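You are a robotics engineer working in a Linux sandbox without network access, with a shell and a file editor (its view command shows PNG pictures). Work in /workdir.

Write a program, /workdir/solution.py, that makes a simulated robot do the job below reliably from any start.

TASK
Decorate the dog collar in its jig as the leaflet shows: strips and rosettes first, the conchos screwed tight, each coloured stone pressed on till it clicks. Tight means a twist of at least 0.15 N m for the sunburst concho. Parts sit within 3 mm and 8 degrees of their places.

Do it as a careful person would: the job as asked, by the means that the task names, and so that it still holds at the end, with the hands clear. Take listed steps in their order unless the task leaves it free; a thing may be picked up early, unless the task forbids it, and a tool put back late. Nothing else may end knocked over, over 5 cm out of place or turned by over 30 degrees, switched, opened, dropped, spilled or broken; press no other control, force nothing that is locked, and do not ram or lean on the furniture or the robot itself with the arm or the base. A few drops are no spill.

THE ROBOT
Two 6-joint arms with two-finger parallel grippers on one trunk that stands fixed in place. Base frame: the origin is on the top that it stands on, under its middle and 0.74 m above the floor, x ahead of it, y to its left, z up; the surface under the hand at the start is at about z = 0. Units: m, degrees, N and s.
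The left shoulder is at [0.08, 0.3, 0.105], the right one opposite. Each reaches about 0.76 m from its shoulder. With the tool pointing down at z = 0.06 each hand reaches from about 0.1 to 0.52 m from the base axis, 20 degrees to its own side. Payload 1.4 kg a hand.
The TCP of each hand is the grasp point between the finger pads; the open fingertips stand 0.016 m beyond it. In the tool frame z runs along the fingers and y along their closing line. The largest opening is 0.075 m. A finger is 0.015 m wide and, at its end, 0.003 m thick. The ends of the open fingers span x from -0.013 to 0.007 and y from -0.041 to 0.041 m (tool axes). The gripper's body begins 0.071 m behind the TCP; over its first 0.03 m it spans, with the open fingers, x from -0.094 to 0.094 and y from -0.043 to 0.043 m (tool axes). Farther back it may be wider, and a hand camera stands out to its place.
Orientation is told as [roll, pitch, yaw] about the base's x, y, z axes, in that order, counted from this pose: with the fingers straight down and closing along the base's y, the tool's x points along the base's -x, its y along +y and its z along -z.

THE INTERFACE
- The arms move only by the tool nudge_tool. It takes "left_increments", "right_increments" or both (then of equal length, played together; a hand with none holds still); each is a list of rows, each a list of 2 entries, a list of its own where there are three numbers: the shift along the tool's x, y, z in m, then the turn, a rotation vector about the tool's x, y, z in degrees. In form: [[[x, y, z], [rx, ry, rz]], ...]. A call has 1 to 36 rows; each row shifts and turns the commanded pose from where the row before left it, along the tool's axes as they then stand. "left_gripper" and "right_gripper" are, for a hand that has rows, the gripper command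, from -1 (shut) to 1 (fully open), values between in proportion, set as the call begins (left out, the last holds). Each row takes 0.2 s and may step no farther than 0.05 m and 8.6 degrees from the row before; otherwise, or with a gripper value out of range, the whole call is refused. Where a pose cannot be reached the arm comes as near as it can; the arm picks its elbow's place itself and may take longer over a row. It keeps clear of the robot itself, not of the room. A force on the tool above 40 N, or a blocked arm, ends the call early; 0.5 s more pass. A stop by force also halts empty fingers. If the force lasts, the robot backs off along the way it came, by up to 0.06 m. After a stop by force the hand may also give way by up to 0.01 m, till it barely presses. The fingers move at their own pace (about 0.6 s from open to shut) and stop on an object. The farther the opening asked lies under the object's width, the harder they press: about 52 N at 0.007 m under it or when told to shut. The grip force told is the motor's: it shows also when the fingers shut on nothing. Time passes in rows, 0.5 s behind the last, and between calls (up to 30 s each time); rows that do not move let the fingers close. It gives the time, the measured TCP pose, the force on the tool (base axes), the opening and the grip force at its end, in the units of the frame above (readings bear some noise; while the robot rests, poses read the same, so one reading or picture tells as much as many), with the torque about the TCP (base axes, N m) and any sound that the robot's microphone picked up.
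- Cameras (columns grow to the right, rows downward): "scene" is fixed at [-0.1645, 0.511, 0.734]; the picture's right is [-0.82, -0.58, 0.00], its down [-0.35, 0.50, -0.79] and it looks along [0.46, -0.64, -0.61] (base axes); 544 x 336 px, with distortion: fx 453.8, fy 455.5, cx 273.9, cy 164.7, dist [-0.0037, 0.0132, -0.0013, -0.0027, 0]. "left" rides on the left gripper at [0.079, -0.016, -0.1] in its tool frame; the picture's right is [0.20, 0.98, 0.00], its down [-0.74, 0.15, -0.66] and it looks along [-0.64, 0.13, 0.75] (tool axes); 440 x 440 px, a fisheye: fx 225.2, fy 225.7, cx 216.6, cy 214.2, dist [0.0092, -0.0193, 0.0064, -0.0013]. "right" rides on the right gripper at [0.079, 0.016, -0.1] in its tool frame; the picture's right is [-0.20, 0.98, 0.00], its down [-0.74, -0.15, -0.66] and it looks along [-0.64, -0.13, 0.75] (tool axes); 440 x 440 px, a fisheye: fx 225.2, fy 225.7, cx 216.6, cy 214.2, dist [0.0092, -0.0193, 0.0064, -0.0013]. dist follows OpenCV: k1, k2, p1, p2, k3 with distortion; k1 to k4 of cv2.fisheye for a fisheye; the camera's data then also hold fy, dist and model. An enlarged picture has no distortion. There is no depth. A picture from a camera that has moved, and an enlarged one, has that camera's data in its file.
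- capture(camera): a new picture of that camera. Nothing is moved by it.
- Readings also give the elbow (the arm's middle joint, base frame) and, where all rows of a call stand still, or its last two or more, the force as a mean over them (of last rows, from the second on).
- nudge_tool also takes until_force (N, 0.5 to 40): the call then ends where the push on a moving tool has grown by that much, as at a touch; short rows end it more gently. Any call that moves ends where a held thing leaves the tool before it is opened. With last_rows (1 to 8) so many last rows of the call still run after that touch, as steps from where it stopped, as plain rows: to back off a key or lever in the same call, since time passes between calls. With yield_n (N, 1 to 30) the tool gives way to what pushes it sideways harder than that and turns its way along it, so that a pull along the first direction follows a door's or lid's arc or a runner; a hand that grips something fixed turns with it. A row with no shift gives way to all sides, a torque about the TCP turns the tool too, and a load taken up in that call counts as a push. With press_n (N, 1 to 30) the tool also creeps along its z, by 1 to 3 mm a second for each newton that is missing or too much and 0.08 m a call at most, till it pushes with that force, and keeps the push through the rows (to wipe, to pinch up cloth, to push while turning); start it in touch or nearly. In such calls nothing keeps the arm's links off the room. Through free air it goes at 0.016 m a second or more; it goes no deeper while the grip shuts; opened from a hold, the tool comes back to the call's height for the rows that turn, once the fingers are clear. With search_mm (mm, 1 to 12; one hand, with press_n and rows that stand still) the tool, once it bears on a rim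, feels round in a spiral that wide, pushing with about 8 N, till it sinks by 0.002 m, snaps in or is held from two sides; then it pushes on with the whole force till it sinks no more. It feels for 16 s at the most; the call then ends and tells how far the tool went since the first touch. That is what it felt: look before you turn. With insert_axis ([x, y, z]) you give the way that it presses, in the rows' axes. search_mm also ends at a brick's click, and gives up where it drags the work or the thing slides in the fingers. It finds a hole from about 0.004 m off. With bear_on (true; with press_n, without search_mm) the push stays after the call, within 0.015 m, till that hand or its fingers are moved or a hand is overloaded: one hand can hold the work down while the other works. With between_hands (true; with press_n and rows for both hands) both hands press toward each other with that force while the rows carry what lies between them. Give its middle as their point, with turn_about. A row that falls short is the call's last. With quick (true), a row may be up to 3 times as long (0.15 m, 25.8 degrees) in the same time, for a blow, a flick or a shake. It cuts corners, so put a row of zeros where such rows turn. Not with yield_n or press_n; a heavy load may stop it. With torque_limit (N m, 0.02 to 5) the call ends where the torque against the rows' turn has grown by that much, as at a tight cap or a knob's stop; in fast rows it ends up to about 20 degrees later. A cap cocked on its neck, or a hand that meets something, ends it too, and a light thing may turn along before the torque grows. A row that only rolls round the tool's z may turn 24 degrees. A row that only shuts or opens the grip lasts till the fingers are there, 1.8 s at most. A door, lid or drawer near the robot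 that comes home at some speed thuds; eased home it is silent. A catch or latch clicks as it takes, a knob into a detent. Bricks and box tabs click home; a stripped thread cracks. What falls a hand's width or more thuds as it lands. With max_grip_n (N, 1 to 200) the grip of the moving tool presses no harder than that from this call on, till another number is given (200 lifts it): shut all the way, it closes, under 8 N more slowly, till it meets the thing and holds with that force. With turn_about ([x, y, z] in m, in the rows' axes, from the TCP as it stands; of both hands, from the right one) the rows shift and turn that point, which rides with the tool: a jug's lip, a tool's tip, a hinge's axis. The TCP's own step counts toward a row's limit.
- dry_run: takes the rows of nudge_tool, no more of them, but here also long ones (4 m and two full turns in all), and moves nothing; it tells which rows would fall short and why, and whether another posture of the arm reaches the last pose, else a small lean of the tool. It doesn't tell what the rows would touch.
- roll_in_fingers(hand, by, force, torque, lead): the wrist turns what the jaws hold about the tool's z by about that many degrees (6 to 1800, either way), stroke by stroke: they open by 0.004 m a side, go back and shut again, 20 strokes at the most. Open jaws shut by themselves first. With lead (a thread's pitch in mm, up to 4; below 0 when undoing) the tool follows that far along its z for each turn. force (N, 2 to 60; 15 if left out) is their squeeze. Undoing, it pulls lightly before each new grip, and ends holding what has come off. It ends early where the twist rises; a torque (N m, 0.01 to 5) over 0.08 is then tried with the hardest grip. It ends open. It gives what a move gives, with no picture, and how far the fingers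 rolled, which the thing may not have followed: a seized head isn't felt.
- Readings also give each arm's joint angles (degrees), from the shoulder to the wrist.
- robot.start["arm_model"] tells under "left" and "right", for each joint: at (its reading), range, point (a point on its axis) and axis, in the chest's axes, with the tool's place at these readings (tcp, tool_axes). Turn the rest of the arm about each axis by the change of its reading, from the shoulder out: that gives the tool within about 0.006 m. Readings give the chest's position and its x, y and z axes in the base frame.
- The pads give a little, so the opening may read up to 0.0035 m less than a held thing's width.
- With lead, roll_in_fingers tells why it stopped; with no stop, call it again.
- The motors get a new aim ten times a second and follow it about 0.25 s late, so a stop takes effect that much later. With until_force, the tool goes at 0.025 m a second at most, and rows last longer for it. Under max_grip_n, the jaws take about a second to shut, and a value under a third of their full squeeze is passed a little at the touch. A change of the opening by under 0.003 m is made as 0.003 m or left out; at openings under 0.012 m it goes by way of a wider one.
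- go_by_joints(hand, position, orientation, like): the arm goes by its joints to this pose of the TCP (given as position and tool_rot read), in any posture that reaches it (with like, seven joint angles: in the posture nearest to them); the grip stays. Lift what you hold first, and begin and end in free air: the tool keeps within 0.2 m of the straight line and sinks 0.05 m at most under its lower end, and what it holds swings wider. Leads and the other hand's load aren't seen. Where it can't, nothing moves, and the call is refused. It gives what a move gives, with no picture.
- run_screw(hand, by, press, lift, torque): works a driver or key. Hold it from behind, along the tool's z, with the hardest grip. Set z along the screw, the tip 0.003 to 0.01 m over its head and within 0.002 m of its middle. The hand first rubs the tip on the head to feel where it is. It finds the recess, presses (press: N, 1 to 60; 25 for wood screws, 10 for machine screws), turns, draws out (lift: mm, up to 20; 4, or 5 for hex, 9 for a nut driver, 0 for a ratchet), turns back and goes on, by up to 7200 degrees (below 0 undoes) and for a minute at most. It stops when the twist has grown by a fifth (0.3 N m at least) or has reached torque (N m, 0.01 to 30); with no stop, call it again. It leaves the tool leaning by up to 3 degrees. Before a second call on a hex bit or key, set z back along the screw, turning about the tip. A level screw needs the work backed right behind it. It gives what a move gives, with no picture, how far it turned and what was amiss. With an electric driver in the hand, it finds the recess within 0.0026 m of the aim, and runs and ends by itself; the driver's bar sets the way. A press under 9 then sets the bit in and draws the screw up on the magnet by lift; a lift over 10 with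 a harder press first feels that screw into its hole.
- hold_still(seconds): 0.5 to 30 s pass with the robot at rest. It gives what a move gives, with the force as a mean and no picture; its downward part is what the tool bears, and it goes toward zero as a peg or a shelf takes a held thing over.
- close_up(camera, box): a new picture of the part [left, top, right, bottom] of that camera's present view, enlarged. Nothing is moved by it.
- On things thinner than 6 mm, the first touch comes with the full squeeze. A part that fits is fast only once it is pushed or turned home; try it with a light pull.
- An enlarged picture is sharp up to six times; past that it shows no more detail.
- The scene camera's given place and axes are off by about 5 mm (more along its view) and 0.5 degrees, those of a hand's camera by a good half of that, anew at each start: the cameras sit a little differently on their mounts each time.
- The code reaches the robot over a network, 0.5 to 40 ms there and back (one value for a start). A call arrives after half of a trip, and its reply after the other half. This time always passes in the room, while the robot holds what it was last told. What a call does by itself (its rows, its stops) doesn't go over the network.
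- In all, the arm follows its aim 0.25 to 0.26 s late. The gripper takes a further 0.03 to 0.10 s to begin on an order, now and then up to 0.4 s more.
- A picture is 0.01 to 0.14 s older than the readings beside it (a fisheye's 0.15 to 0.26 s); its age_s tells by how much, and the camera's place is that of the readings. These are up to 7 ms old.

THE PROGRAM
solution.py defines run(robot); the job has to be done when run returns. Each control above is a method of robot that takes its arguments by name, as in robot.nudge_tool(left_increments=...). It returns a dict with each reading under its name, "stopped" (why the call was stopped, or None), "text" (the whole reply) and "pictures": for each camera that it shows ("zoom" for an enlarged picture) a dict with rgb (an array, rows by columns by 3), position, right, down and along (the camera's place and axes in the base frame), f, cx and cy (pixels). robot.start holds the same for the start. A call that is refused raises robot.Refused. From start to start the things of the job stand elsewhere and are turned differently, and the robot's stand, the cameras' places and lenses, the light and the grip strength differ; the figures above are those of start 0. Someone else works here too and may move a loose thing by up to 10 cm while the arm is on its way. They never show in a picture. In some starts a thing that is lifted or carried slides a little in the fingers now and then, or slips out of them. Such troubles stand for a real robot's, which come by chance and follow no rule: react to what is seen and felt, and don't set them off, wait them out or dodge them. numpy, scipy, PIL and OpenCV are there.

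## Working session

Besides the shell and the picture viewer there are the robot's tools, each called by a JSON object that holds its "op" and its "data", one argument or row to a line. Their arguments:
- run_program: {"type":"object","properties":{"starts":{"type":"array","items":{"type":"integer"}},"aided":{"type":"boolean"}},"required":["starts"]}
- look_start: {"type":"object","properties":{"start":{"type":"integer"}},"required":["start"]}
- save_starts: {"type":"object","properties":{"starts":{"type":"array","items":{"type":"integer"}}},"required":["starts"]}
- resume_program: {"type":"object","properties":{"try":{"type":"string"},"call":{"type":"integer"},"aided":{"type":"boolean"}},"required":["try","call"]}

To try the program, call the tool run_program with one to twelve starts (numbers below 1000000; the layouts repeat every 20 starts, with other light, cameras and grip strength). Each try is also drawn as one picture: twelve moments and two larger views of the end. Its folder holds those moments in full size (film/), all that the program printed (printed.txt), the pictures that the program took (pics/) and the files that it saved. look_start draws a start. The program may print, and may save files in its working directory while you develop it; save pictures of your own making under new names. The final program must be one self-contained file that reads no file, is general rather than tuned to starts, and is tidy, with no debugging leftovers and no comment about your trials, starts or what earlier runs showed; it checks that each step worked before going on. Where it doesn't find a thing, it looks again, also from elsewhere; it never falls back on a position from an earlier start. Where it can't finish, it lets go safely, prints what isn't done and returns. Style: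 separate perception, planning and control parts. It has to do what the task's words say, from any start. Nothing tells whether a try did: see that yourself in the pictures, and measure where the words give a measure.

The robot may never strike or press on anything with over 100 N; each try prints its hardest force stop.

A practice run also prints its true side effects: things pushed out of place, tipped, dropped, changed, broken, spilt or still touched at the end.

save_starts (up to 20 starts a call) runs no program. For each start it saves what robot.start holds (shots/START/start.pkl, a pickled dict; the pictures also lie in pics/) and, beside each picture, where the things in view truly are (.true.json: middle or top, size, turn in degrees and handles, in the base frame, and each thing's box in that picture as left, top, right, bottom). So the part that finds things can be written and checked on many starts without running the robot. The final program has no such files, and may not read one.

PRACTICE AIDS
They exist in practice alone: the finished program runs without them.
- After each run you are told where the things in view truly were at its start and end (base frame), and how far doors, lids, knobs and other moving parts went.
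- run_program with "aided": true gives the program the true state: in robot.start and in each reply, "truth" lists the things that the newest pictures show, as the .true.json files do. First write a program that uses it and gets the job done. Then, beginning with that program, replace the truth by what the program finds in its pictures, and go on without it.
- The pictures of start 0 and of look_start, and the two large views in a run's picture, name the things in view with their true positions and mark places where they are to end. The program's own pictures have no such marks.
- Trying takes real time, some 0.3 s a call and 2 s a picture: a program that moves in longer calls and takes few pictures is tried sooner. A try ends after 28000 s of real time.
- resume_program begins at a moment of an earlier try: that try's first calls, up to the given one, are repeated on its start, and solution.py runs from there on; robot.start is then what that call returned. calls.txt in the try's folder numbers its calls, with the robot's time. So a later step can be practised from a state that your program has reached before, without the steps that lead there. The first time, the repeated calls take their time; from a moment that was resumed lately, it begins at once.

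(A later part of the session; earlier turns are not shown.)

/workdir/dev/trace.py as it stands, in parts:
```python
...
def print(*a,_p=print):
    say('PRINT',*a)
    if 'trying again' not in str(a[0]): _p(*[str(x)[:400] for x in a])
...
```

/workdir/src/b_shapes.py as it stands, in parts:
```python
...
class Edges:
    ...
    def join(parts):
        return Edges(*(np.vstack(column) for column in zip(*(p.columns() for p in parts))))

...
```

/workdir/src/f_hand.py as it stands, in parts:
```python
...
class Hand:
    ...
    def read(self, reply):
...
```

```bash
cd /workdir; cat src/f_hand.py; cat dev/trace.py
```

```text
# ======================================================================================
# Control
# ======================================================================================

class Trouble(Exception):
    """A step didn't go as planned; it may be tried again."""


class Hopeless(Exception):
    """The job can't be carried on."""


class Hand:
    """One arm with its gripper and camera. Tool poses are true ones, in the bench frame.

    held is the part in the fingers, with its pose in the tool's frame.
    """

    # The angle by which friction holds each joint off its aim, and each joint's stiffness.
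    SLACK = np.array([0.3, 0.8, 0.5, 0.62, 0.58, 0.42]) * DEG
    STIFFNESS = np.array([80.0, 80.0, 80.0, 10.0, 10.0, 10.0])
    MOST_ROWS = 36

    def __init__(self, robot, name, bench):
        self.robot, self.name = robot, name
        self.chain = Chain(robot.start, name)
        self.heard, self.held = "", None
        self.read(robot.start)
        self.aim, self.bias = self.joints, np.zeros(6)
        self.commanded = self.chain.forward(self.aim)
        self.lens = Picture(robot.start["pictures"][name])
        mount = inverse(self.chain.forward(self.joints)) @ self.lens.stated_pose
        self.model = ArmModel(self.chain, inverse(bench), mount)

    # ---- readings

    def read(self, reply):
        told = Rotation.from_euler("xyz", reply[self.name + "_tool_rot"], degrees=True)
        rounded = np.array(reply[self.name + "_joint angles"])[Chain.JOINTS] * DEG
        exact = self.chain.backward(
            pose(reply[self.name + "_position"], told.as_matrix() @ TOOL_DOWN), rounded)
        self.joints = rounded if exact is None else exact
        self.opening = reply[self.name + "_opening"]
        self.heard += str(reply.get("heard") or "")
        self.reply = reply

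    @property
    def tool(self):
        return self.model.tool(self.joints)

    def joints_for(self, tool, near=None):
        joints = self.model.joints_for(tool, self.joints if near is None else near)
        if joints is None or self.chain.margin(joints) < 0:
            raise Trouble(f"the {self.name} hand can't reach a pose")
        return joints

    @property
    def twist(self):
        """The torque about the vertical that resists a clockwise turn."""
        return self.reply[self.name + "_ft_torque"][2]

    @property
    def carried(self):
        return Part(self.held.shape, self.tool @ self.held.frame, self.held.misses)

    def has(self, shape):
        return -5 * MM < self.opening - 2 * shape.RADIUS < 2 * MM

    # ---- moves

    def jump(self, tool):
        """Goes to a nearby pose by the robot's own path, which fixes anew what the arm aims at."""
        aim = self.joints_for(tool)
        goal = self.chain.forward(aim)
        turn = Rotation.from_matrix(goal[:3, :3] @ TOOL_DOWN).as_euler("xyz", degrees=True)
        self.read(self.robot.go_by_joints(hand=self.name, position=goal[:3, 3].tolist(),
                                          orientation=turn.tolist()))
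        self.aim, self.commanded = aim, goal

    def play(self, postures, **options):
        """Aims the joints at these postures in turn, 0.2 s each."""
        for first in range(0, len(postures), self.MOST_ROWS):
            chunk = postures[first:first + self.MOST_ROWS]
            rows, commanded = [], self.commanded
            for joints in chunk:
                # The robot rounds the rows; each makes up for what the one before has lost.
                step = inverse(commanded) @ self.chain.forward(joints)
                shift, turn = step[:3, 3].round(4), (rotation_vector(step[:3, :3]) / DEG).round(2)
                commanded = commanded @ pose(shift, rotation(turn * DEG))
                rows.append([shift.tolist(), turn.tolist()])
            self.read(self.robot.nudge_tool(**{self.name + "_increments": rows}, **options))
            self.aim, self.commanded = chunk[-1], commanded
            if self.reply["stopped"]:
                self.aim, self.commanded = self.joints, self.chain.forward(self.joints)
                raise Trouble(f"the {self.name} hand was stopped: {self.reply['stopped']}")

    def travel(self, *tools, stride=0.03):
        postures = [self.aim]
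        for tool in tools:
            postures += self.chain.ramp(postures[-1], self.model.joints_for(tool), stride)
        self.play(postures[1:] + [postures[-1]])
        if np.linalg.norm(difference(tools[-1], self.tool)[:3]) > 0.02:
            raise Trouble(f"the {self.name} hand fell short of its goal")

    def rise(self, height):
        """Goes straight up, slowly, as far as the joints allow."""
        postures, start = [self.aim], self.model.tool(self.aim)
        for rise in np.arange(3 * MM, height + 1 * MM, 3 * MM):
            joints = self.model.joints_for(shifted(start, rise * UP), postures[-1])
            if joints is not None and self.chain.margin(joints) > 0:
                postures.append(joints)
        self.play(postures + [postures[-1]])

    def quiver(self, joints, strengths):
        """Swings of all joints across their slack that leave the tool's place nearly still."""
        swings = np.array(list(product((1, -1), repeat=6))[:32]) * self.SLACK
        shifts = swings @ self.model.jacobian(joints)[:3].T
        swing = swings[np.linalg.norm(shifts * [1, 1, 2], axis=1).argmin()]
        return np.outer(strengths * (-1) ** (np.arange(len(strengths)) // 2), swing)

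    def shake_along(self, postures, swings=12):
        """Follows the postures with a quiver that ebbs at the last, so that friction can't hold."""
        strengths = np.r_[np.full(len(postures), 1.7), np.repeat(np.linspace(1.7, 0.6, swings), 2), 0, 0]
        postures = np.vstack([postures, np.tile(postures[-1], (2 * swings + 2, 1))])
        self.play(postures + self.quiver(postures[-1], strengths))

    def settle(self, tool, tolerance=0.8 * MM, tries=2):
        """Brings the tool to a nearby pose in free air, as exactly as the joints allow."""
        goal = self.joints_for(tool)
        for _ in range(tries):
            self.shake_along(self.chain.ramp(self.aim, goal + self.bias, 5 * MM, 4 * DEG))
            self.bias = np.clip(self.bias + 0.4 * (goal - self.joints), -0.5 * DEG, 0.5 * DEG)
            error = np.linalg.norm(difference(tool, self.tool)[:3])
            if error < tolerance:
                break
            if error > 4 * MM:
                self.jump(tool)

    def glide(self, tool):
        """Creeps over to the pose, then up or down to it; a thing that is met can guide the hand."""
        level = shifted(tool, (self.model.tool(self.aim - self.bias) - tool)[2, 3] * UP)
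        postures = [self.aim]
        for goal in (level, level, level, tool):
            postures += self.chain.ramp(postures[-1], self.joints_for(goal) + self.bias, 0.6 * MM, 1 * DEG)
        self.shake_along(postures[1:])

    def lower(self, tool):
        """Glides down to the pose or onto what is in the way; gives how far above it that ends."""
        self.glide(tool)
        short = self.tool[2, 3] - tool[2, 3]
        if abs(short) > 1.1 * MM:
            self.glide(shifted(tool, -np.clip(short, -2 * MM, 2 * MM) * UP))
            short = self.tool[2, 3] - tool[2, 3]
        if short > 1.5 * MM:
            self.glide(shifted(tool, (short - 1 * MM) * UP))
        return short

    def follow(self, tools):
        """Passes through closely spaced poses, each joint leading by its slack."""
        postures = [self.joints]
        for tool in tools:
            postures.append(self.joints_for(tool, postures[-1]))
        postures = np.array(postures[1:])
        lead = 0.8 * self.SLACK * np.clip(np.gradient(postures, axis=0) / (0.1 * DEG), -1, 1)
        self.play([*(postures + lead)[1:], postures[-1] + lead[-1]])

    def press(self, forces, done):
        """Pushes down with each of these forces in turn till done() holds, and lets up."""
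        rest, last = self.aim, 0.0
        per_newton = -self.model.jacobian(self.joints)[2] / self.STIFFNESS
        for force in forces:
            if not done():
                self.shake_along(rest + np.outer(np.linspace(last, force, 8), per_newton), 4)
                last = force
        self.play(rest + np.outer(np.linspace(last, 0.0, 4), per_newton))

    def set_opening(self, opening, **options):
        command = float(np.clip(2 * opening / Gripper.FULL_OPENING - 1, -1, 1))
        self.play([self.aim] * 5, **{self.name + "_gripper": command}, **options)

    def shut(self, force):
        self.set_opening(0.0, max_grip_n=force)
        self.play([self.aim] * 4)

    # ---- pictures

    def blockers(self):
        frame = inverse(self.model.mount)
        return [(solid, frame) for solid in Gripper.fingers(self.opening) + [Gripper.BODY]]

    def zoom(self, camera, point, radius):
        """An enlarged picture of a ball about the point, for the camera at that pose."""
        local = apply(inverse(camera), point)
        size = float(self.lens.size.min())
        half = np.clip(self.lens.focal[0] * radius / np.linalg.norm(local), size / 12, size / 4)
        middle = np.clip(self.lens.project(local), half, size - half)
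        box = np.r_[middle - half, middle + half].tolist()
        return Picture(self.robot.close_up(camera=self.name, box=box)["pictures"]["zoom"])

    def look(self, landmarks, close_up=None):
        """Takes a wide picture, maybe an enlarged one too, and finds where the camera is."""
        tool, blockers = self.tool, self.blockers()
        camera = tool @ self.model.mount
        pictures = [Picture(self.robot.capture(camera=self.name)["pictures"][self.name])]
        if close_up:
            pictures.append(self.zoom(camera, *close_up))
        if self.held:
            blockers.append((self.held.shape.solid, inverse(self.model.mount) @ self.held.frame))
        look = Look(pictures, camera, blockers)
        look.fit = locate_camera(look, tool[:3, 3], self.model.uncertainty(self.joints), landmarks)
        if look.fit:
            self.model.learn(self.joints, look.camera, look.fit.information)
        return look

    def enlarge(self, look, point, radius):
        return Look([look.pictures[0], self.zoom(look.camera, point, radius)], look.camera,
                    look.blockers)

    def finger_pictures(self):
        return [self.zoom(self.model.mount, np.array([0, side * self.opening / 2, 3 * MM]), 0.026)
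                for side in (-1, 1)]

# ---- dev trace
import pickle as _pickle, time as _time, traceback as _tb
np.set_printoptions(suppress=True,linewidth=220,precision=1,floatmode='fixed')
_U=np.array([MM]*3+[DEG]*3); _LOG=open('verbose.txt','w'); _PK=open('looks.pkl','wb'); _S={'n':0,'t':0,'truth':None,'job':None}
_TIMES={}; _T0=_time.time(); Job.PASSES=7
def say(*a): _LOG.write(' '.join(map(str,(_S['n'],)+a))+'\n'); _LOG.flush()
class _Rec:
    def __init__(s,robot): s.robot=robot; s.Refused=robot.Refused; s.start=robot.start
    def __getattr__(s,n):
        def f(**k):
            t0=_time.time(); r=getattr(s.robot,n)(**k); _S['n']+=1; c=_TIMES.setdefault(n,[0,0,0]); c[0]+=1; c[1]+=_time.time()-t0; c[2]+=r.get('time',_S['t'])-_S['t']; _S['t']=r.get('time',_S['t'])
            if r.get('truth') is not None: _S['truth']=r['truth']
            if r.get('heard'): say('HEARD',r['heard'])
            if r.get('stopped'): say('STOPPED',r['stopped'],r['text'][:300])
            return r
        return f
def _wrap(owner,name,after):
    old=getattr(owner,name)
    def new(*a,**k):
        t=_time.time(); r=old(*a,**k); _S['dt']=_time.time()-t; after(r,*a,**k); return r
    setattr(owner,name,new)
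def _d(T): return '%s %s'%(T[:3,3]/MM,np.round(Rotation.from_matrix(T[:3,:3]@TOOL_DOWN).as_euler('ZYX',degrees=True)).astype(int))
def _p(p): return p and '%s %s %s t%.0f'%(p.shape.colour,p.shape.name,p.frame[:3,3]/MM,p.tilt/DEG)
def _save(tag,h,l):
    pics=[dict(p.__dict__,rgb=cv2.imencode('.jpg',p.rgb.astype(np.uint8),[1,96])[1]) for p in l.pictures]; sc=_S['job'].scene
    _pickle.dump(dict(n=_S['n'],tag=tag,h=h.name,q=h.joints,pics=pics,camera=l.camera,mount=h.model.mount,opening=h.opening,held=h.held and (h.held.shape.name,h.held.shape.colour,h.held.frame),truth=_S['truth'],collar=sc.collar_pose,filled=len(sc.filled)),_PK); _PK.flush()
_look=Hand.look
def _look2(h,*a):
    P=h.tool; l=_look(h,*a); say('  look',h.name[0],'FAIL' if not l.fit else '%s %.2f'%(difference(h.tool,P)/_U,l.fit.support)); _save('look',h,l); return l
Hand.look=_look2
_wrap(Hand,'enlarge',lambda l,h,*a:_save('enlarge',h,l))
def _state(tag): return lambda r,h,T,*a,**k: say(' ',tag,difference(h.tool,T)/_U,'F',np.array(h.reply[h.name+'_force']),'q',np.round((h.joints-h.aim)/DEG*100).astype(int).tolist(),np.round(h.bias/DEG*100).astype(int).tolist())
for _n in('settle','glide'): _wrap(Hand,_n,_state(_n))
_wrap(Hand,'travel',lambda r,h,*T,**k: say('  travel',h.name[0],len(T),_d(T[-1]),'err',difference(h.tool,T[-1])[:3]/MM))
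_wrap(Hand,'jump',lambda r,h,T: say('  JUMP',h.name[0],difference(h.tool,T)[:3]/MM))
_wrap(Hand,'shut',lambda r,h,f: say('  shut',f,h.opening,h.reply[h.name+'_gripper_force']))
_wrap(Planner,'grasp',lambda g,P,seat: say('GRASP',seat.shape.name,seat.y,g and (g.hand.name,_p(g.part),_d(g.tool),round(g.opening,4),round(float(P.last_cost),1)),'%.1fs'%_S['dt']))
_wrap(Planner,'resting_place',lambda T,P,h,seat: say('REST',T is not None and _d(T),P.last_cost,'%.1fs'%_S['dt']))
_wrap(Scene,'discover',lambda p,s,l,kind,place,yaw: say('  discover',kind,place[:2]/MM,_p(p),'%.2f'%identify.fit.score))
_wrap(Scene,'refresh',lambda ok,s,l,p: say('  refresh',ok,_p(p)))
_wrap(Scene,'find_collar',lambda sup,s,l,y: say('  collar',twist_of(s.collar_pose,np.array([0,y,Collar.TOP]))/_U,'%.2f'%sup))
_wrap(Scene,'find_on',lambda p,s,l,seat: say('  on',seat.shape.name,p and twist_of(inverse(s.seated(seat).frame)@p.frame,np.zeros(3))/_U,'%.2f'%s.find_on_fit.support))
_wrap(Job,'check_held',lambda r,j,l: say('  held',*[x/_U if isinstance(x,np.ndarray) else round(x,2) if isinstance(x,float) else x for x in find_held.info],j.hand.held.frame[:3,3]/MM))
_wrap(Job,'sight',lambda r,j,seat: say('  PART at',(r[1]-[0,seat.y,0])/MM,'tilt %.1f'%(j.hand.carried.tilt/DEG)))
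_wrap(Job,'survey',lambda r,j: say('SURVEY',len(j.scene.loose),'mount %.2f'%fit_mount.fit.support))
_wrap(Job,'fasten',lambda r,j,seat: say('DONE',seat,'t=%.0f real=%.0f'%(_S['t'],_time.time()-_T0)))
_TW=[]
_wrap(Hand,'follow',lambda r,h,T: _TW.append(round(100*h.twist)))
def _stroke(r,j,seat,height,snug): say('  stroke h=%.1f'%(height/MM),_TW,j.hand.opening); _TW.clear()
_wrap(Job,'stroke',_stroke)
_init=Job.__init__
def _init2(j,robot): _S['job']=j; _init(j,robot)
Job.__init__=_init2
def print(*a,_p=print):
    say('PRINT',*a)
    if 'trying again' not in str(a[0]): _p(*[str(x)[:400] for x in a])
_Trouble=Trouble.__init__
def _tr(s,*a): _Trouble(s,*a); say('TROUBLE',*a)
Trouble.__init__=_tr
_run=run
def run(robot):
    t=_time.time()
    try: _run(_Rec(robot))
    except Exception: print('CRASH',_tb.format_exc()[-250:]); say(_tb.format_exc())
    say('TIMES',{k:np.round(v).astype(int).tolist() for k,v in _TIMES.items()},'cpu',round(_time.process_time()))
    print('calls',_S['n'],'sim',_S['t'],'real %.0f'%(_time.time()-t))
```

```bash
cd /workdir/runs; for s in 80 65 68; do echo == $s; grep -E "TROUBLE|DONE|HEARD|STOPPED|PRINT Giv" 023_start$s/verbose.txt | cut -c1-150 | tail -32; done
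```

```text
== 80
82 DONE the black strip +128 mm from the middle t=121 real=193
110 DONE the black strip -128 mm from the middle t=185 real=277
137 DONE the teal rosette +54 mm from the middle t=244 real=352
164 DONE the red rosette +0 mm from the middle t=298 real=420
192 DONE the teal rosette -54 mm from the middle t=366 real=506
310 DONE the silver concho +54 mm from the middle t=656 real=936
561 DONE the silver concho +0 mm from the middle t=1169 real=1636
680 DONE the silver concho -54 mm from the middle t=1465 real=2131
705 HEARD snap
710 DONE the blue stone +160 mm from the middle t=1539 real=2230
737 HEARD snap
742 DONE the red stone +128 mm from the middle t=1622 real=2349
766 HEARD snap
771 DONE the white stone +96 mm from the middle t=1689 real=2440
803 HEARD snap
806 TROUBLE the white stone -96 mm from the middle doesn't sit yet
835 TROUBLE the white stone -96 mm from the middle doesn't sit yet
860 TROUBLE the white stone -96 mm from the middle doesn't sit yet
889 TROUBLE the white stone -96 mm from the middle doesn't sit yet
916 TROUBLE the white stone -96 mm from the middle doesn't sit yet
944 TROUBLE the white stone -96 mm from the middle doesn't sit yet
972 TROUBLE the white stone -96 mm from the middle doesn't sit yet
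972 PRINT Giving up: the white stone -96 mm from the middle couldn't be fitted.
== 65
79 DONE the black strip +128 mm from the middle t=116 real=187
107 DONE the black strip -128 mm from the middle t=181 real=272
134 DONE the teal rosette +54 mm from the middle t=243 real=348
187 DONE the red rosette +0 mm from the middle t=377 real=513
275 TROUBLE the rosette didn't find its pin
325 DONE the teal rosette -54 mm from the middle t=774 real=1090
460 DONE the silver concho +54 mm from the middle t=1087 real=1543
626 DONE the silver concho +0 mm from the middle t=1462 real=2055
650 TROUBLE the fingers didn't get down beside the concho
672 TROUBLE the fingers didn't get down beside the concho
912 DONE the silver concho -54 mm from the middle t=2111 real=2888
954 HEARD snap
959 DONE the blue stone +160 mm from the middle t=2229 real=3036
989 HEARD snap
994 DONE the red stone +128 mm from the middle t=2326 real=3192
1064 HEARD snap
1067 TROUBLE the white stone +96 mm from the middle doesn't sit yet
1100 TROUBLE the white stone +96 mm from the middle doesn't sit yet
1127 TROUBLE the white stone +96 mm from the middle doesn't sit yet
1152 TROUBLE the white stone +96 mm from the middle doesn't sit yet
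1177 TROUBLE the white stone +96 mm from the middle doesn't sit yet
1203 TROUBLE the white stone +96 mm from the middle doesn't sit yet
1228 TROUBLE the white stone +96 mm from the middle doesn't sit yet
1228 PRINT Giving up: the white stone +96 mm from the middle couldn't be fitted.
== 68
81 DONE the black strip +128 mm from the middle t=107 real=180
109 DONE the black strip -128 mm from the middle t=170 real=252
137 DONE the teal rosette +54 mm from the middle t=237 real=334
166 DONE the red rosette +0 mm from the middle t=302 real=415
205 DONE the teal rosette -54 mm from the middle t=412 real=553
319 DONE the silver concho +54 mm from the middle t=690 real=927
433 DONE the silver concho +0 mm from the middle t=973 real=1332
550 DONE the silver concho -54 mm from the middle t=1267 real=1752
575 HEARD snap
580 DONE the blue stone +160 mm from the middle t=1344 real=1852
608 HEARD snap
613 DONE the red stone +128 mm from the middle t=1433 real=1973
647 HEARD snap
652 DONE the white stone +96 mm from the middle t=1528 real=2107
690 HEARD snap
695 DONE the white stone -96 mm from the middle t=1639 real=2280
731 HEARD snap
732 HEARD pop
736 DONE the red stone -128 mm from the middle t=1751 real=2425
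768 HEARD snap
771 TROUBLE the blue stone -160 mm from the middle doesn't sit yet
796 TROUBLE the blue stone -160 mm from the middle doesn't sit yet
822 TROUBLE the blue stone -160 mm from the middle doesn't sit yet
847 TROUBLE the blue stone -160 mm from the middle doesn't sit yet
872 TROUBLE the blue stone -160 mm from the middle doesn't sit yet
897 TROUBLE the blue stone -160 mm from the middle doesn't sit yet
922 TROUBLE the blue stone -160 mm from the middle doesn't sit yet
922 PRINT Giving up: the blue stone -160 mm from the middle couldn't be fitted.
```

```bash
cd /workdir/runs; awk '$1>=785 && $1<=812' 023_start80/verbose.txt | cut -c1-200; echo; awk '$1>=720 && $1<=775' 023_start68/verbose.txt | cut -c1-200; echo;  awk '$1>=1050 && $1<=1070' 023_start65/verbose.txt | cut -c1-200
```

```text
785   shut 200 0.015 51.8
787   travel r 3 [ -1.0 -97.6  54.7] [75  0  0] err [-0.2  1.5  1.2]
789   look r [-0.9  0.1 -1.5 -0.5  0.7 -0.2] 0.91
789   held firm 0.92 [ 0.2 -0.2  0.1  0.0 -0.3 -0.0] [ 1.0 -0.2 17.5]
789   collar [-0.9 -2.1  0.1 -0.1 -0.4  0.1] 0.70
789   PART at [-1.3  1.0 36.8] tilt 0.7
789   on strip [-0.2  0.2 -0.3 -0.6  0.2 -0.1] 0.53
789   on stone None 0.06
791   settle [ 0.2 -0.1  0.3  0.1 -0.0  0.1] F [ 0.2  0.2 -0.5] q [-12, -6, 9, -3, 0, -24] [6, -3, -8, 4, -4, 12]
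793   look r [ 0.0  0.5  0.7 -0.1  0.1  0.2] 0.93
793   held firm 0.92 [-0.0  0.0 -0.0  0.0 -0.2 -0.0] [ 0.9 -0.2 17.5]
793   collar [-1.0 -1.9  0.7 -0.1 -0.4 -0.0] 0.61
793   PART at [ 0.4  0.3 25.1] tilt 0.5
795   glide [0.4 1.0 0.5 0.2 0.1 0.0] F [ 0.1  0.5 -0.5] q [-9, 15, -17, 3, -15, -15] [6, -3, -8, 4, -4, 12]
797   look r [ 0.2 -0.6 -0.4 -0.0  0.1 -0.1] 0.94
797   held firm 0.75 [ 0.0  0.0  0.0  0.0 -0.2 -0.0] [ 0.9 -0.2 17.5]
797   collar [-1.0 -2.0  0.5  0.1 -0.3 -0.0] 0.60
797   PART at [ 0.6  0.6 17.6] tilt 0.4
798   glide [ 0.5  0.4  0.3  0.1  0.0 -0.2] F [0.7 0.5 0.0] q [-19, 6, -4, -5, -5, -5] [6, -3, -8, 4, -4, 12]
803 HEARD snap
806   look r [ 0.5  1.4 -0.6  0.1 -0.1 -0.1] 0.92
806   collar [-1.0 -1.7  0.4 -0.0 -0.3 -0.0] 0.62
806   on stone [-0.1 -0.2  0.4  1.1 -0.5  0.0] 0.68
806 TROUBLE the white stone -96 mm from the middle doesn't sit yet
806 PRINT the white stone -96 mm from the middle: the white stone -96 mm from the middle doesn't sit yet; trying again
810   JUMP r [-0.1 -0.2 -3.1]
811   look r [-0.8  0.1  0.1 -0.1 -0.2  0.0] 0.95
812   discover stone [ -1.2 -98.0] white stone [ -1.5 -97.8  17.8] t0 0.67
812   refresh True white stone [ -1.5 -97.8  17.8] t0

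720   glide [ 0.0 -0.0  0.0  0.1 -0.0  0.1] F [-1.2 -0.5 -0.6] q [-8, 3, 16, -1, -9, -9] [1, -11, -13, 2, 0, -8]
721   settle [ 0.2  0.1 -0.0  0.0 -0.1  0.3] F [-1.7 -0.9 -1.1] q [9, 2, 19, -8, 6, -18] [-3, -8, -16, 5, -2, 3]
723   look r [ 0.2  0.1 -0.6  0.0  0.0 -0.2] 0.90
723   held firm 0.5 [-0.0  0.0 -0.0 -0.0 -0.1  0.0] slid 0.61 [-2.7 -0.5  3.9 -0.1 -0.8  0.0] [-0.9 -0.4 20.8]
723   collar [-0.6  0.2  0.5 -0.5 -0.1 -0.0] 0.67
723   PART at [ 0.9  3.4 20.6] tilt 0.5
725   glide [ 0.5  0.8  1.1  0.2 -0.2 -0.0] F [-0.2 -0.1  0.5] q [14, -10, -1, 1, 2, 12] [-3, -8, -16, 5, -2, 3]
727   look r [0.2 0.4 0.4 0.0 0.0 0.1] 0.96
727   held firm 0.53 [ 0.0 -0.0  0.0 -0.0  0.0  0.0] slid 0.53 [-0.8 -0.2  1.9 -0.4  3.8  0.2] [-0.9 -0.5 20.9]
727   collar [-0.6  0.3  0.8 -0.5 -0.2 -0.1] 0.63
727   PART at [ 0.8  1.1 18.4] tilt 0.4
728   glide [ 1.5  1.0  1.0  0.1 -0.0 -0.1] F [ 0.4 -0.5  0.6] q [-11, 38, -28, -1, -8, -6] [-3, -8, -16, 5, -2, 3]
731 HEARD snap
732 HEARD pop
736   look r [ 0.4  0.6 -0.3  0.1  0.0 -0.1] 0.92
736   collar [-0.9  0.3  0.8 -0.6 -0.2 -0.1] 0.69
736   on stone [-0.0  0.7  0.5  1.0  0.1 -0.0] 0.70
736 DONE the red stone -128 mm from the middle t=1751 real=2425
736 GRASP stone -0.16 ('right', 'blue stone [219.3  34.2  -0.5] t0', '[219.3  34.2  17.7] [75  0  0]', 0.026, 2.5) 1.0s
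737   travel r 3 [219.3  34.2  42.7] [75  0  0] err [-0.0  1.7  8.9]
740   look r [-0.4 -1.0  1.3  0.0 -0.3  0.3] 0.98
740   refresh True blue stone [217.3  34.5  -0.0] t0
741   discover stone [146.6 132.4] None 0.11
742   discover stone [ 86.0 187.8] None 0.11
742 GRASP stone -0.16 ('right', 'blue stone [217.3  34.5  -0.0] t0', '[217.3  34.5  18.2] [75  0  0]', 0.026, 1.9) 0.5s
743   settle [ 0.3 -0.4 -0.4  0.0  0.1 -0.2] F [ 0.6  0.4 -0.8] q [-7, 20, 3, 4, -5, 6] [1, -12, -11, 1, 1, -1]
745   look r [-0.2 -0.5  0.2  0.0 -0.2  0.0] 0.98
745   refresh True blue stone [217.6  34.2   0.0] t0
747   glide [ 0.2  0.3  1.2  0.2 -0.0 -0.0] F [-1.2 -1.2  0.3] q [-4, 4, -5, 11, -11, 3] [1, -12, -11, 1, 1, -1]
748   glide [ 1.4  1.3  1.1  0.3 -0.3  0.2] F [1.6 2.2 1.7] q [0, 11, -20, -10, -7, -14] [1, -12, -11, 1, 1, -1]
750   shut 200 0.0145 60.1
752   travel r 3 [  -0.8 -157.9   55.2] [75  0  0] err [0.2 1.9 2.1]
754   look r [-1.4  1.2  1.0  0.1  0.5 -0.1] 0.95
754   held firm 0.92 [-0.1  0.0 -0.0 -0.0 -0.0  0.0] [ 1.5  0.0 16.8]
754   collar [-1.1 -1.0  0.5  0.1  0.0  0.1] 0.77
754   PART at [-1.4  4.9 41.0] tilt 0.4
754   on strip [ 0.1  0.3 -1.0  0.4 -0.0 -0.4] 0.81
754   on stone None 0.09
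756   settle [ 0.1  0.3  0.1  0.1 -0.1  0.1] F [ 0.6  0.5 -0.8] q [4, -3, 7, -4, -3, -1] [-1, -1, -6, 2, 1, -2]
758   look r [ 0.5 -0.8  0.1  0.1  0.1 -0.2] 0.98
758   held firm 0.85 [ 0.0 -0.1  0.0 -0.0  0.0  0.0] [ 1.5 -0.0 16.8]
758   collar [-1.1 -1.0  0.5  0.1  0.0  0.0] 0.80
758   PART at [ 0.6 -0.6 24.8] tilt 0.2
760   glide [ 0.6  0.2  0.9  0.1 -0.1 -0.0] F [-0.3 -0.6  0.6] q [-3, -8, -11, 9, 0, -2] [-1, -1, -6, 2, 1, -2]
762   look r [ 0.1 -0.2 -0.0 -0.0 -0.0  0.0] 0.96
762   held firm 0.68 [ 0.0  0.0  0.0 -0.0  0.1 -0.0] [ 1.6 -0.0 16.8]
762   collar [-0.9 -1.0  0.6  0.1 -0.1  0.0] 0.78
762   PART at [ 0.5 -0.0 18.0] tilt 0.1
763   glide [ 0.1  0.2  0.8  0.0  0.0 -0.1] F [ 0.5 -0.2  0.6] q [-1, 1, -13, 18, -6, 10] [-1, -1, -6, 2, 1, -2]
768 HEARD snap
771   look r [ 0.2  0.4  0.2  0.0 -0.1  0.0] 0.95
771   collar [-1.0 -0.8  0.5  0.1  0.0  0.1] 0.78
771   on stone [ 0.3  0.4 -0.4  1.3 -0.5 -0.0] 0.77
771 TROUBLE the blue stone -160 mm from the middle doesn't sit yet
771 PRINT the blue stone -160 mm from the middle: the blue stone -160 mm from the middle doesn't sit yet; trying again
775   JUMP r [-0.4 -0.7 -2.7]

1051   glide [-0.3  0.4 -0.2  0.1  0.2 -0.2] F [ 0.3 -1.0  0.3] q [-2, -2, 16, -3, -15, 5] [0, 6, -11, -2, -7, 13]
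1052   settle [ 0.4  0.4 -0.1  0.0 -0.0 -0.1] F [0.7 0.1 0.3] q [0, 2, 5, -5, 6, -2] [0, 3, -9, 1, -7, 8]
1054   look r [-0.1 -0.0 -0.3 -0.1 -0.1  0.1] 0.87
1054   held firm 0.96 [-0.0  0.0 -0.0 -0.0 -0.2 -0.0] [-1.1 -0.3 17.9]
1054   collar [ -0.2 -14.7  -0.3   0.2  -0.3   0.3] 0.79
1054   PART at [ 0.4  0.3 24.1] tilt 0.4
1056   glide [-0.0 -1.5 -0.3 -0.4  0.2 -0.2] F [-0.1  0.7  0.1] q [-17, 10, 1, 35, 18, -8] [0, 3, -9, 1, -7, 8]
1058   look r [-0.1 -0.0 -0.1  0.0  0.0  0.1] 0.87
1058   held firm 0.88 [ 0.1 -0.1  0.0  0.0 -0.1  0.0] [-1.1 -0.4 17.9]
1058   collar [ -0.1 -14.8  -0.5   0.3  -0.2   0.3] 0.84
1058   PART at [ 0.3 -1.1 17.0] tilt 0.2
1059   glide [-0.3 -0.3 -0.1 -0.3  0.0 -0.0] F [ 0.5  0.3 -0.2] q [14, 8, -2, 21, 23, 6] [0, 3, -9, 1, -7, 8]
1064 HEARD snap
1067   look r [ 0.5  0.0 -0.1 -0.1 -0.1 -0.2] 0.86
1067   collar [ -0.2 -15.1  -0.4   0.2  -0.4   0.3] 0.80
1067   on stone [-0.0  0.2  0.1 -0.5 -1.4  0.0] 0.66
1067 TROUBLE the white stone +96 mm from the middle doesn't sit yet
1067 PRINT the white stone +96 mm from the middle: the white stone +96 mm from the middle doesn't sit yet; trying again
```

```bash
cd /workdir/runs; ls 023_start68 | head -20; sed -n 728,736p 023_start68/calls.txt | cut -c1-400; sed -n 800,808p 023_start80/calls.txt | cut -c1-400
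```

```text
calls.txt
film
film.png
looks.pkl
pics
printed.txt
solution.py
verbose.txt
728 1732.5 s nudge_tool
729 1736.6 s nudge_tool
730 1740.8 s nudge_tool
731 1744.9 s nudge_tool
732 1746.2 s nudge_tool
733 1747.9 s nudge_tool
734 1750.7 s nudge_tool
735 1750.7 s capture
736 1750.7 s close_up
800 1773.8 s nudge_tool
801 1777.9 s nudge_tool
802 1779.2 s nudge_tool
803 1780.9 s nudge_tool
804 1783.7 s nudge_tool
805 1783.7 s capture
806 1783.7 s close_up
807 1785.4 s nudge_tool
808 1786.9 s nudge_tool
```

```bash
cd /workdir/runs; python3 - <<'E'
import glob,re
for d in sorted(glob.glob('023_*')):
    L=open(d+'/verbose.txt').read().split('\n'); out=[]
    for i,l in enumerate(L):
        if 'HEARD' in l:
            n=int(l.split()[0]); j=i
            while 'glide' not in L[j]: j-=1
            k=i
            while ' held ' not in L[k]: k-=1
            z=re.findall(r'[-\d.]+',L[k])[-1]
            out.append('%s+%d(%s)'%(l.split()[2],n-int(L[j].split()[0]),z))
    print(d,' '.join(out))
E
awk '$1>=695 && $1<=721' 023_start68/verbose.txt | cut -c1-200
```

```text
023_start49 snap+1(17.3) snap+1(17.6) snap+1(16.9) snap+1(17.4) snap+1(17.3) snap+1(17.5)
023_start53 snap+1(17.8) snap+1(17.9) snap+1(16.4) snap+1(19.2) snap+1(19.0) snap+1(18.0)
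023_start55 snap+1(18.3) snap+1(18.1) snap+1(17.8) snap+1(17.6) snap+1(17.0) pop+2(17.0) snap+3(17.0) snap+1(17.3)
023_start62 snap+1(18.4) snap+1(17.5) snap+1(16.6) pop+2(16.6) snap+3(16.6) snap+2(17.9) snap+1(18.2) snap+1(18.3)
023_start63 snap+1(17.4) snap+1(17.6) snap+1(17.2) snap+1(19.5) snap+1(17.1) snap+1(18.3)
023_start65 snap+1(17.3) snap+1(18.6) snap+5(17.9)
023_start66 snap+1(19.1) snap+1(17.6) snap+1(16.3)
023_start68 snap+1(16.9) snap+1(17.8) snap+1(17.7) snap+1(16.9) snap+3(20.9) pop+4(20.9) snap+5(16.8)
023_start72 snap+1(17.6) snap+1(17.4) snap+1(17.4) snap+1(17.9) snap+1(18.6) snap+1(25.0)
023_start74 snap+1(17.3) snap+1(21.1) snap+2(17.3) pop+3(17.3) snap+4(17.3) snap+1(17.3) snap+1(17.3)
023_start79 snap+2(17.6) snap+2(17.5) snap+1(16.5) snap+1(17.4) snap+2(20.8) snap+1(17.5)
023_start80 snap+1(16.7) snap+1(17.5) snap+1(17.3) snap+5(17.5)
695   look r [-0.3  1.5  0.5  0.3 -0.0  0.3] 0.88
695   collar [-0.8 -0.4  0.3 -0.2 -0.3 -0.0] 0.70
695   on stone [ 0.2 -0.0  0.6  1.1 -0.4  0.0] 0.78
695 DONE the white stone -96 mm from the middle t=1639 real=2280
695 GRASP stone -0.128 ('right', 'red stone [216.3 118.5  -1.7] t0', '[215.9 116.9  17.4] [75 -6  0]', 0.026, 4.8) 0.5s
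696   travel r 3 [215.9 116.9  42.4] [75 -6  0] err [-0.2  1.2  9.0]
699   look r [-0.6 -0.7  2.7  0.0 -0.1  0.3] 0.99
699   refresh True red stone [213.2 117.9  -0.0] t0
699 GRASP stone -0.128 ('right', 'red stone [213.2 117.9  -0.0] t0', '[212.8 116.5  18.1] [75 -6  0]', 0.026, 3.4) 0.6s
701   settle [ 0.9  0.1  0.8  0.1 -0.1 -0.1] F [-1.8 -1.3 -0.1] q [-6, 19, -14, 9, 1, 8] [2, -12, -11, 2, 0, -7]
703   look r [ 0.9 -0.9 -0.1 -0.1 -0.1 -0.1] 0.99
703   refresh True red stone [213.3 118.1  -0.0] t0
705   glide [ 0.9  1.4  0.2  0.2 -0.1  0.1] F [ 1.4 -0.1 -0.4] q [0, 32, -33, -1, -9, -5] [2, -12, -11, 2, 0, -7]
707   shut 200 0.0147 60.3
709   travel r 3 [  -1.0 -128.4   54.5] [90 -6  0] err [ 0.2 -2.6  2.3]
711   look r [-1.5  1.9 -0.7  0.0  0.2 -0.2] 0.95
711   held firm 0.55 [ 0.1  0.1  0.1  0.0 -0.1 -0.0] [ 1.8  0.1 16.9]
711   collar [-0.6 -0.0  0.6 -0.3 -0.0  0.0] 0.73
711   PART at [-1.7 -1.4 38.4] tilt 0.7
711   on strip [-0.3  0.1 -0.8  0.1 -0.1 -0.5] 0.69
711   on stone None 0.06
712   settle [-0.2 -0.0 -0.1 -0.0  0.0  0.0] F [ 0.1  0.6 -0.5] q [1, 10, 16, -2, 0, 8] [1, -11, -13, 2, 0, -8]
714   look r [ 0.0 -0.1 -0.2  0.1  0.1  0.1] 0.95
714   held firm 0.55 [ 0.0  0.2  0.0 -0.0 -0.1  0.0] slid 0.64 [-1.8 -0.4  2.4  0.3 -2.0 -0.1] [ 1.9  0.2 17.0]
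714   collar [-0.6 -0.2  0.7 -0.5 -0.2 -0.1] 0.74
714   PART at [-0.3 -0.0 24.2] tilt 0.2
716   glide [ 2.4  1.1  4.0  0.4 -0.5  0.0] F [-0.6 -0.9  3.5] q [-19, -25, -64, 48, -4, -13] [1, -11, -13, 2, 0, -8]
718   look r [-0.1 -0.2  0.3 -0.0 -0.1 -0.1] 0.91
718   held firm 0.5 [ 0.0 -0.1 -0.0 -0.0 -0.0  0.0] slid 0.56 [-1.7 -0.5  2.3 -0.2 -1.6  0.1] [ 1.9  0.1 16.9]
718   collar [-0.6  0.1  0.6 -0.3 -0.1  0.1] 0.69
718   PART at [ 2.6  0.8 21.7] tilt 0.7
720   glide [ 0.0 -0.0  0.0  0.1 -0.0  0.1] F [-1.2 -0.5 -0.6] q [-8, 3, 16, -1, -9, -9] [1, -11, -13, 2, 0, -8]
721   settle [ 0.2  0.1 -0.0  0.0 -0.1  0.3] F [-1.7 -0.9 -1.1] q [9, 2, 19, -8, 6, -18] [-3, -8, -16, 5, -2, 3]
```

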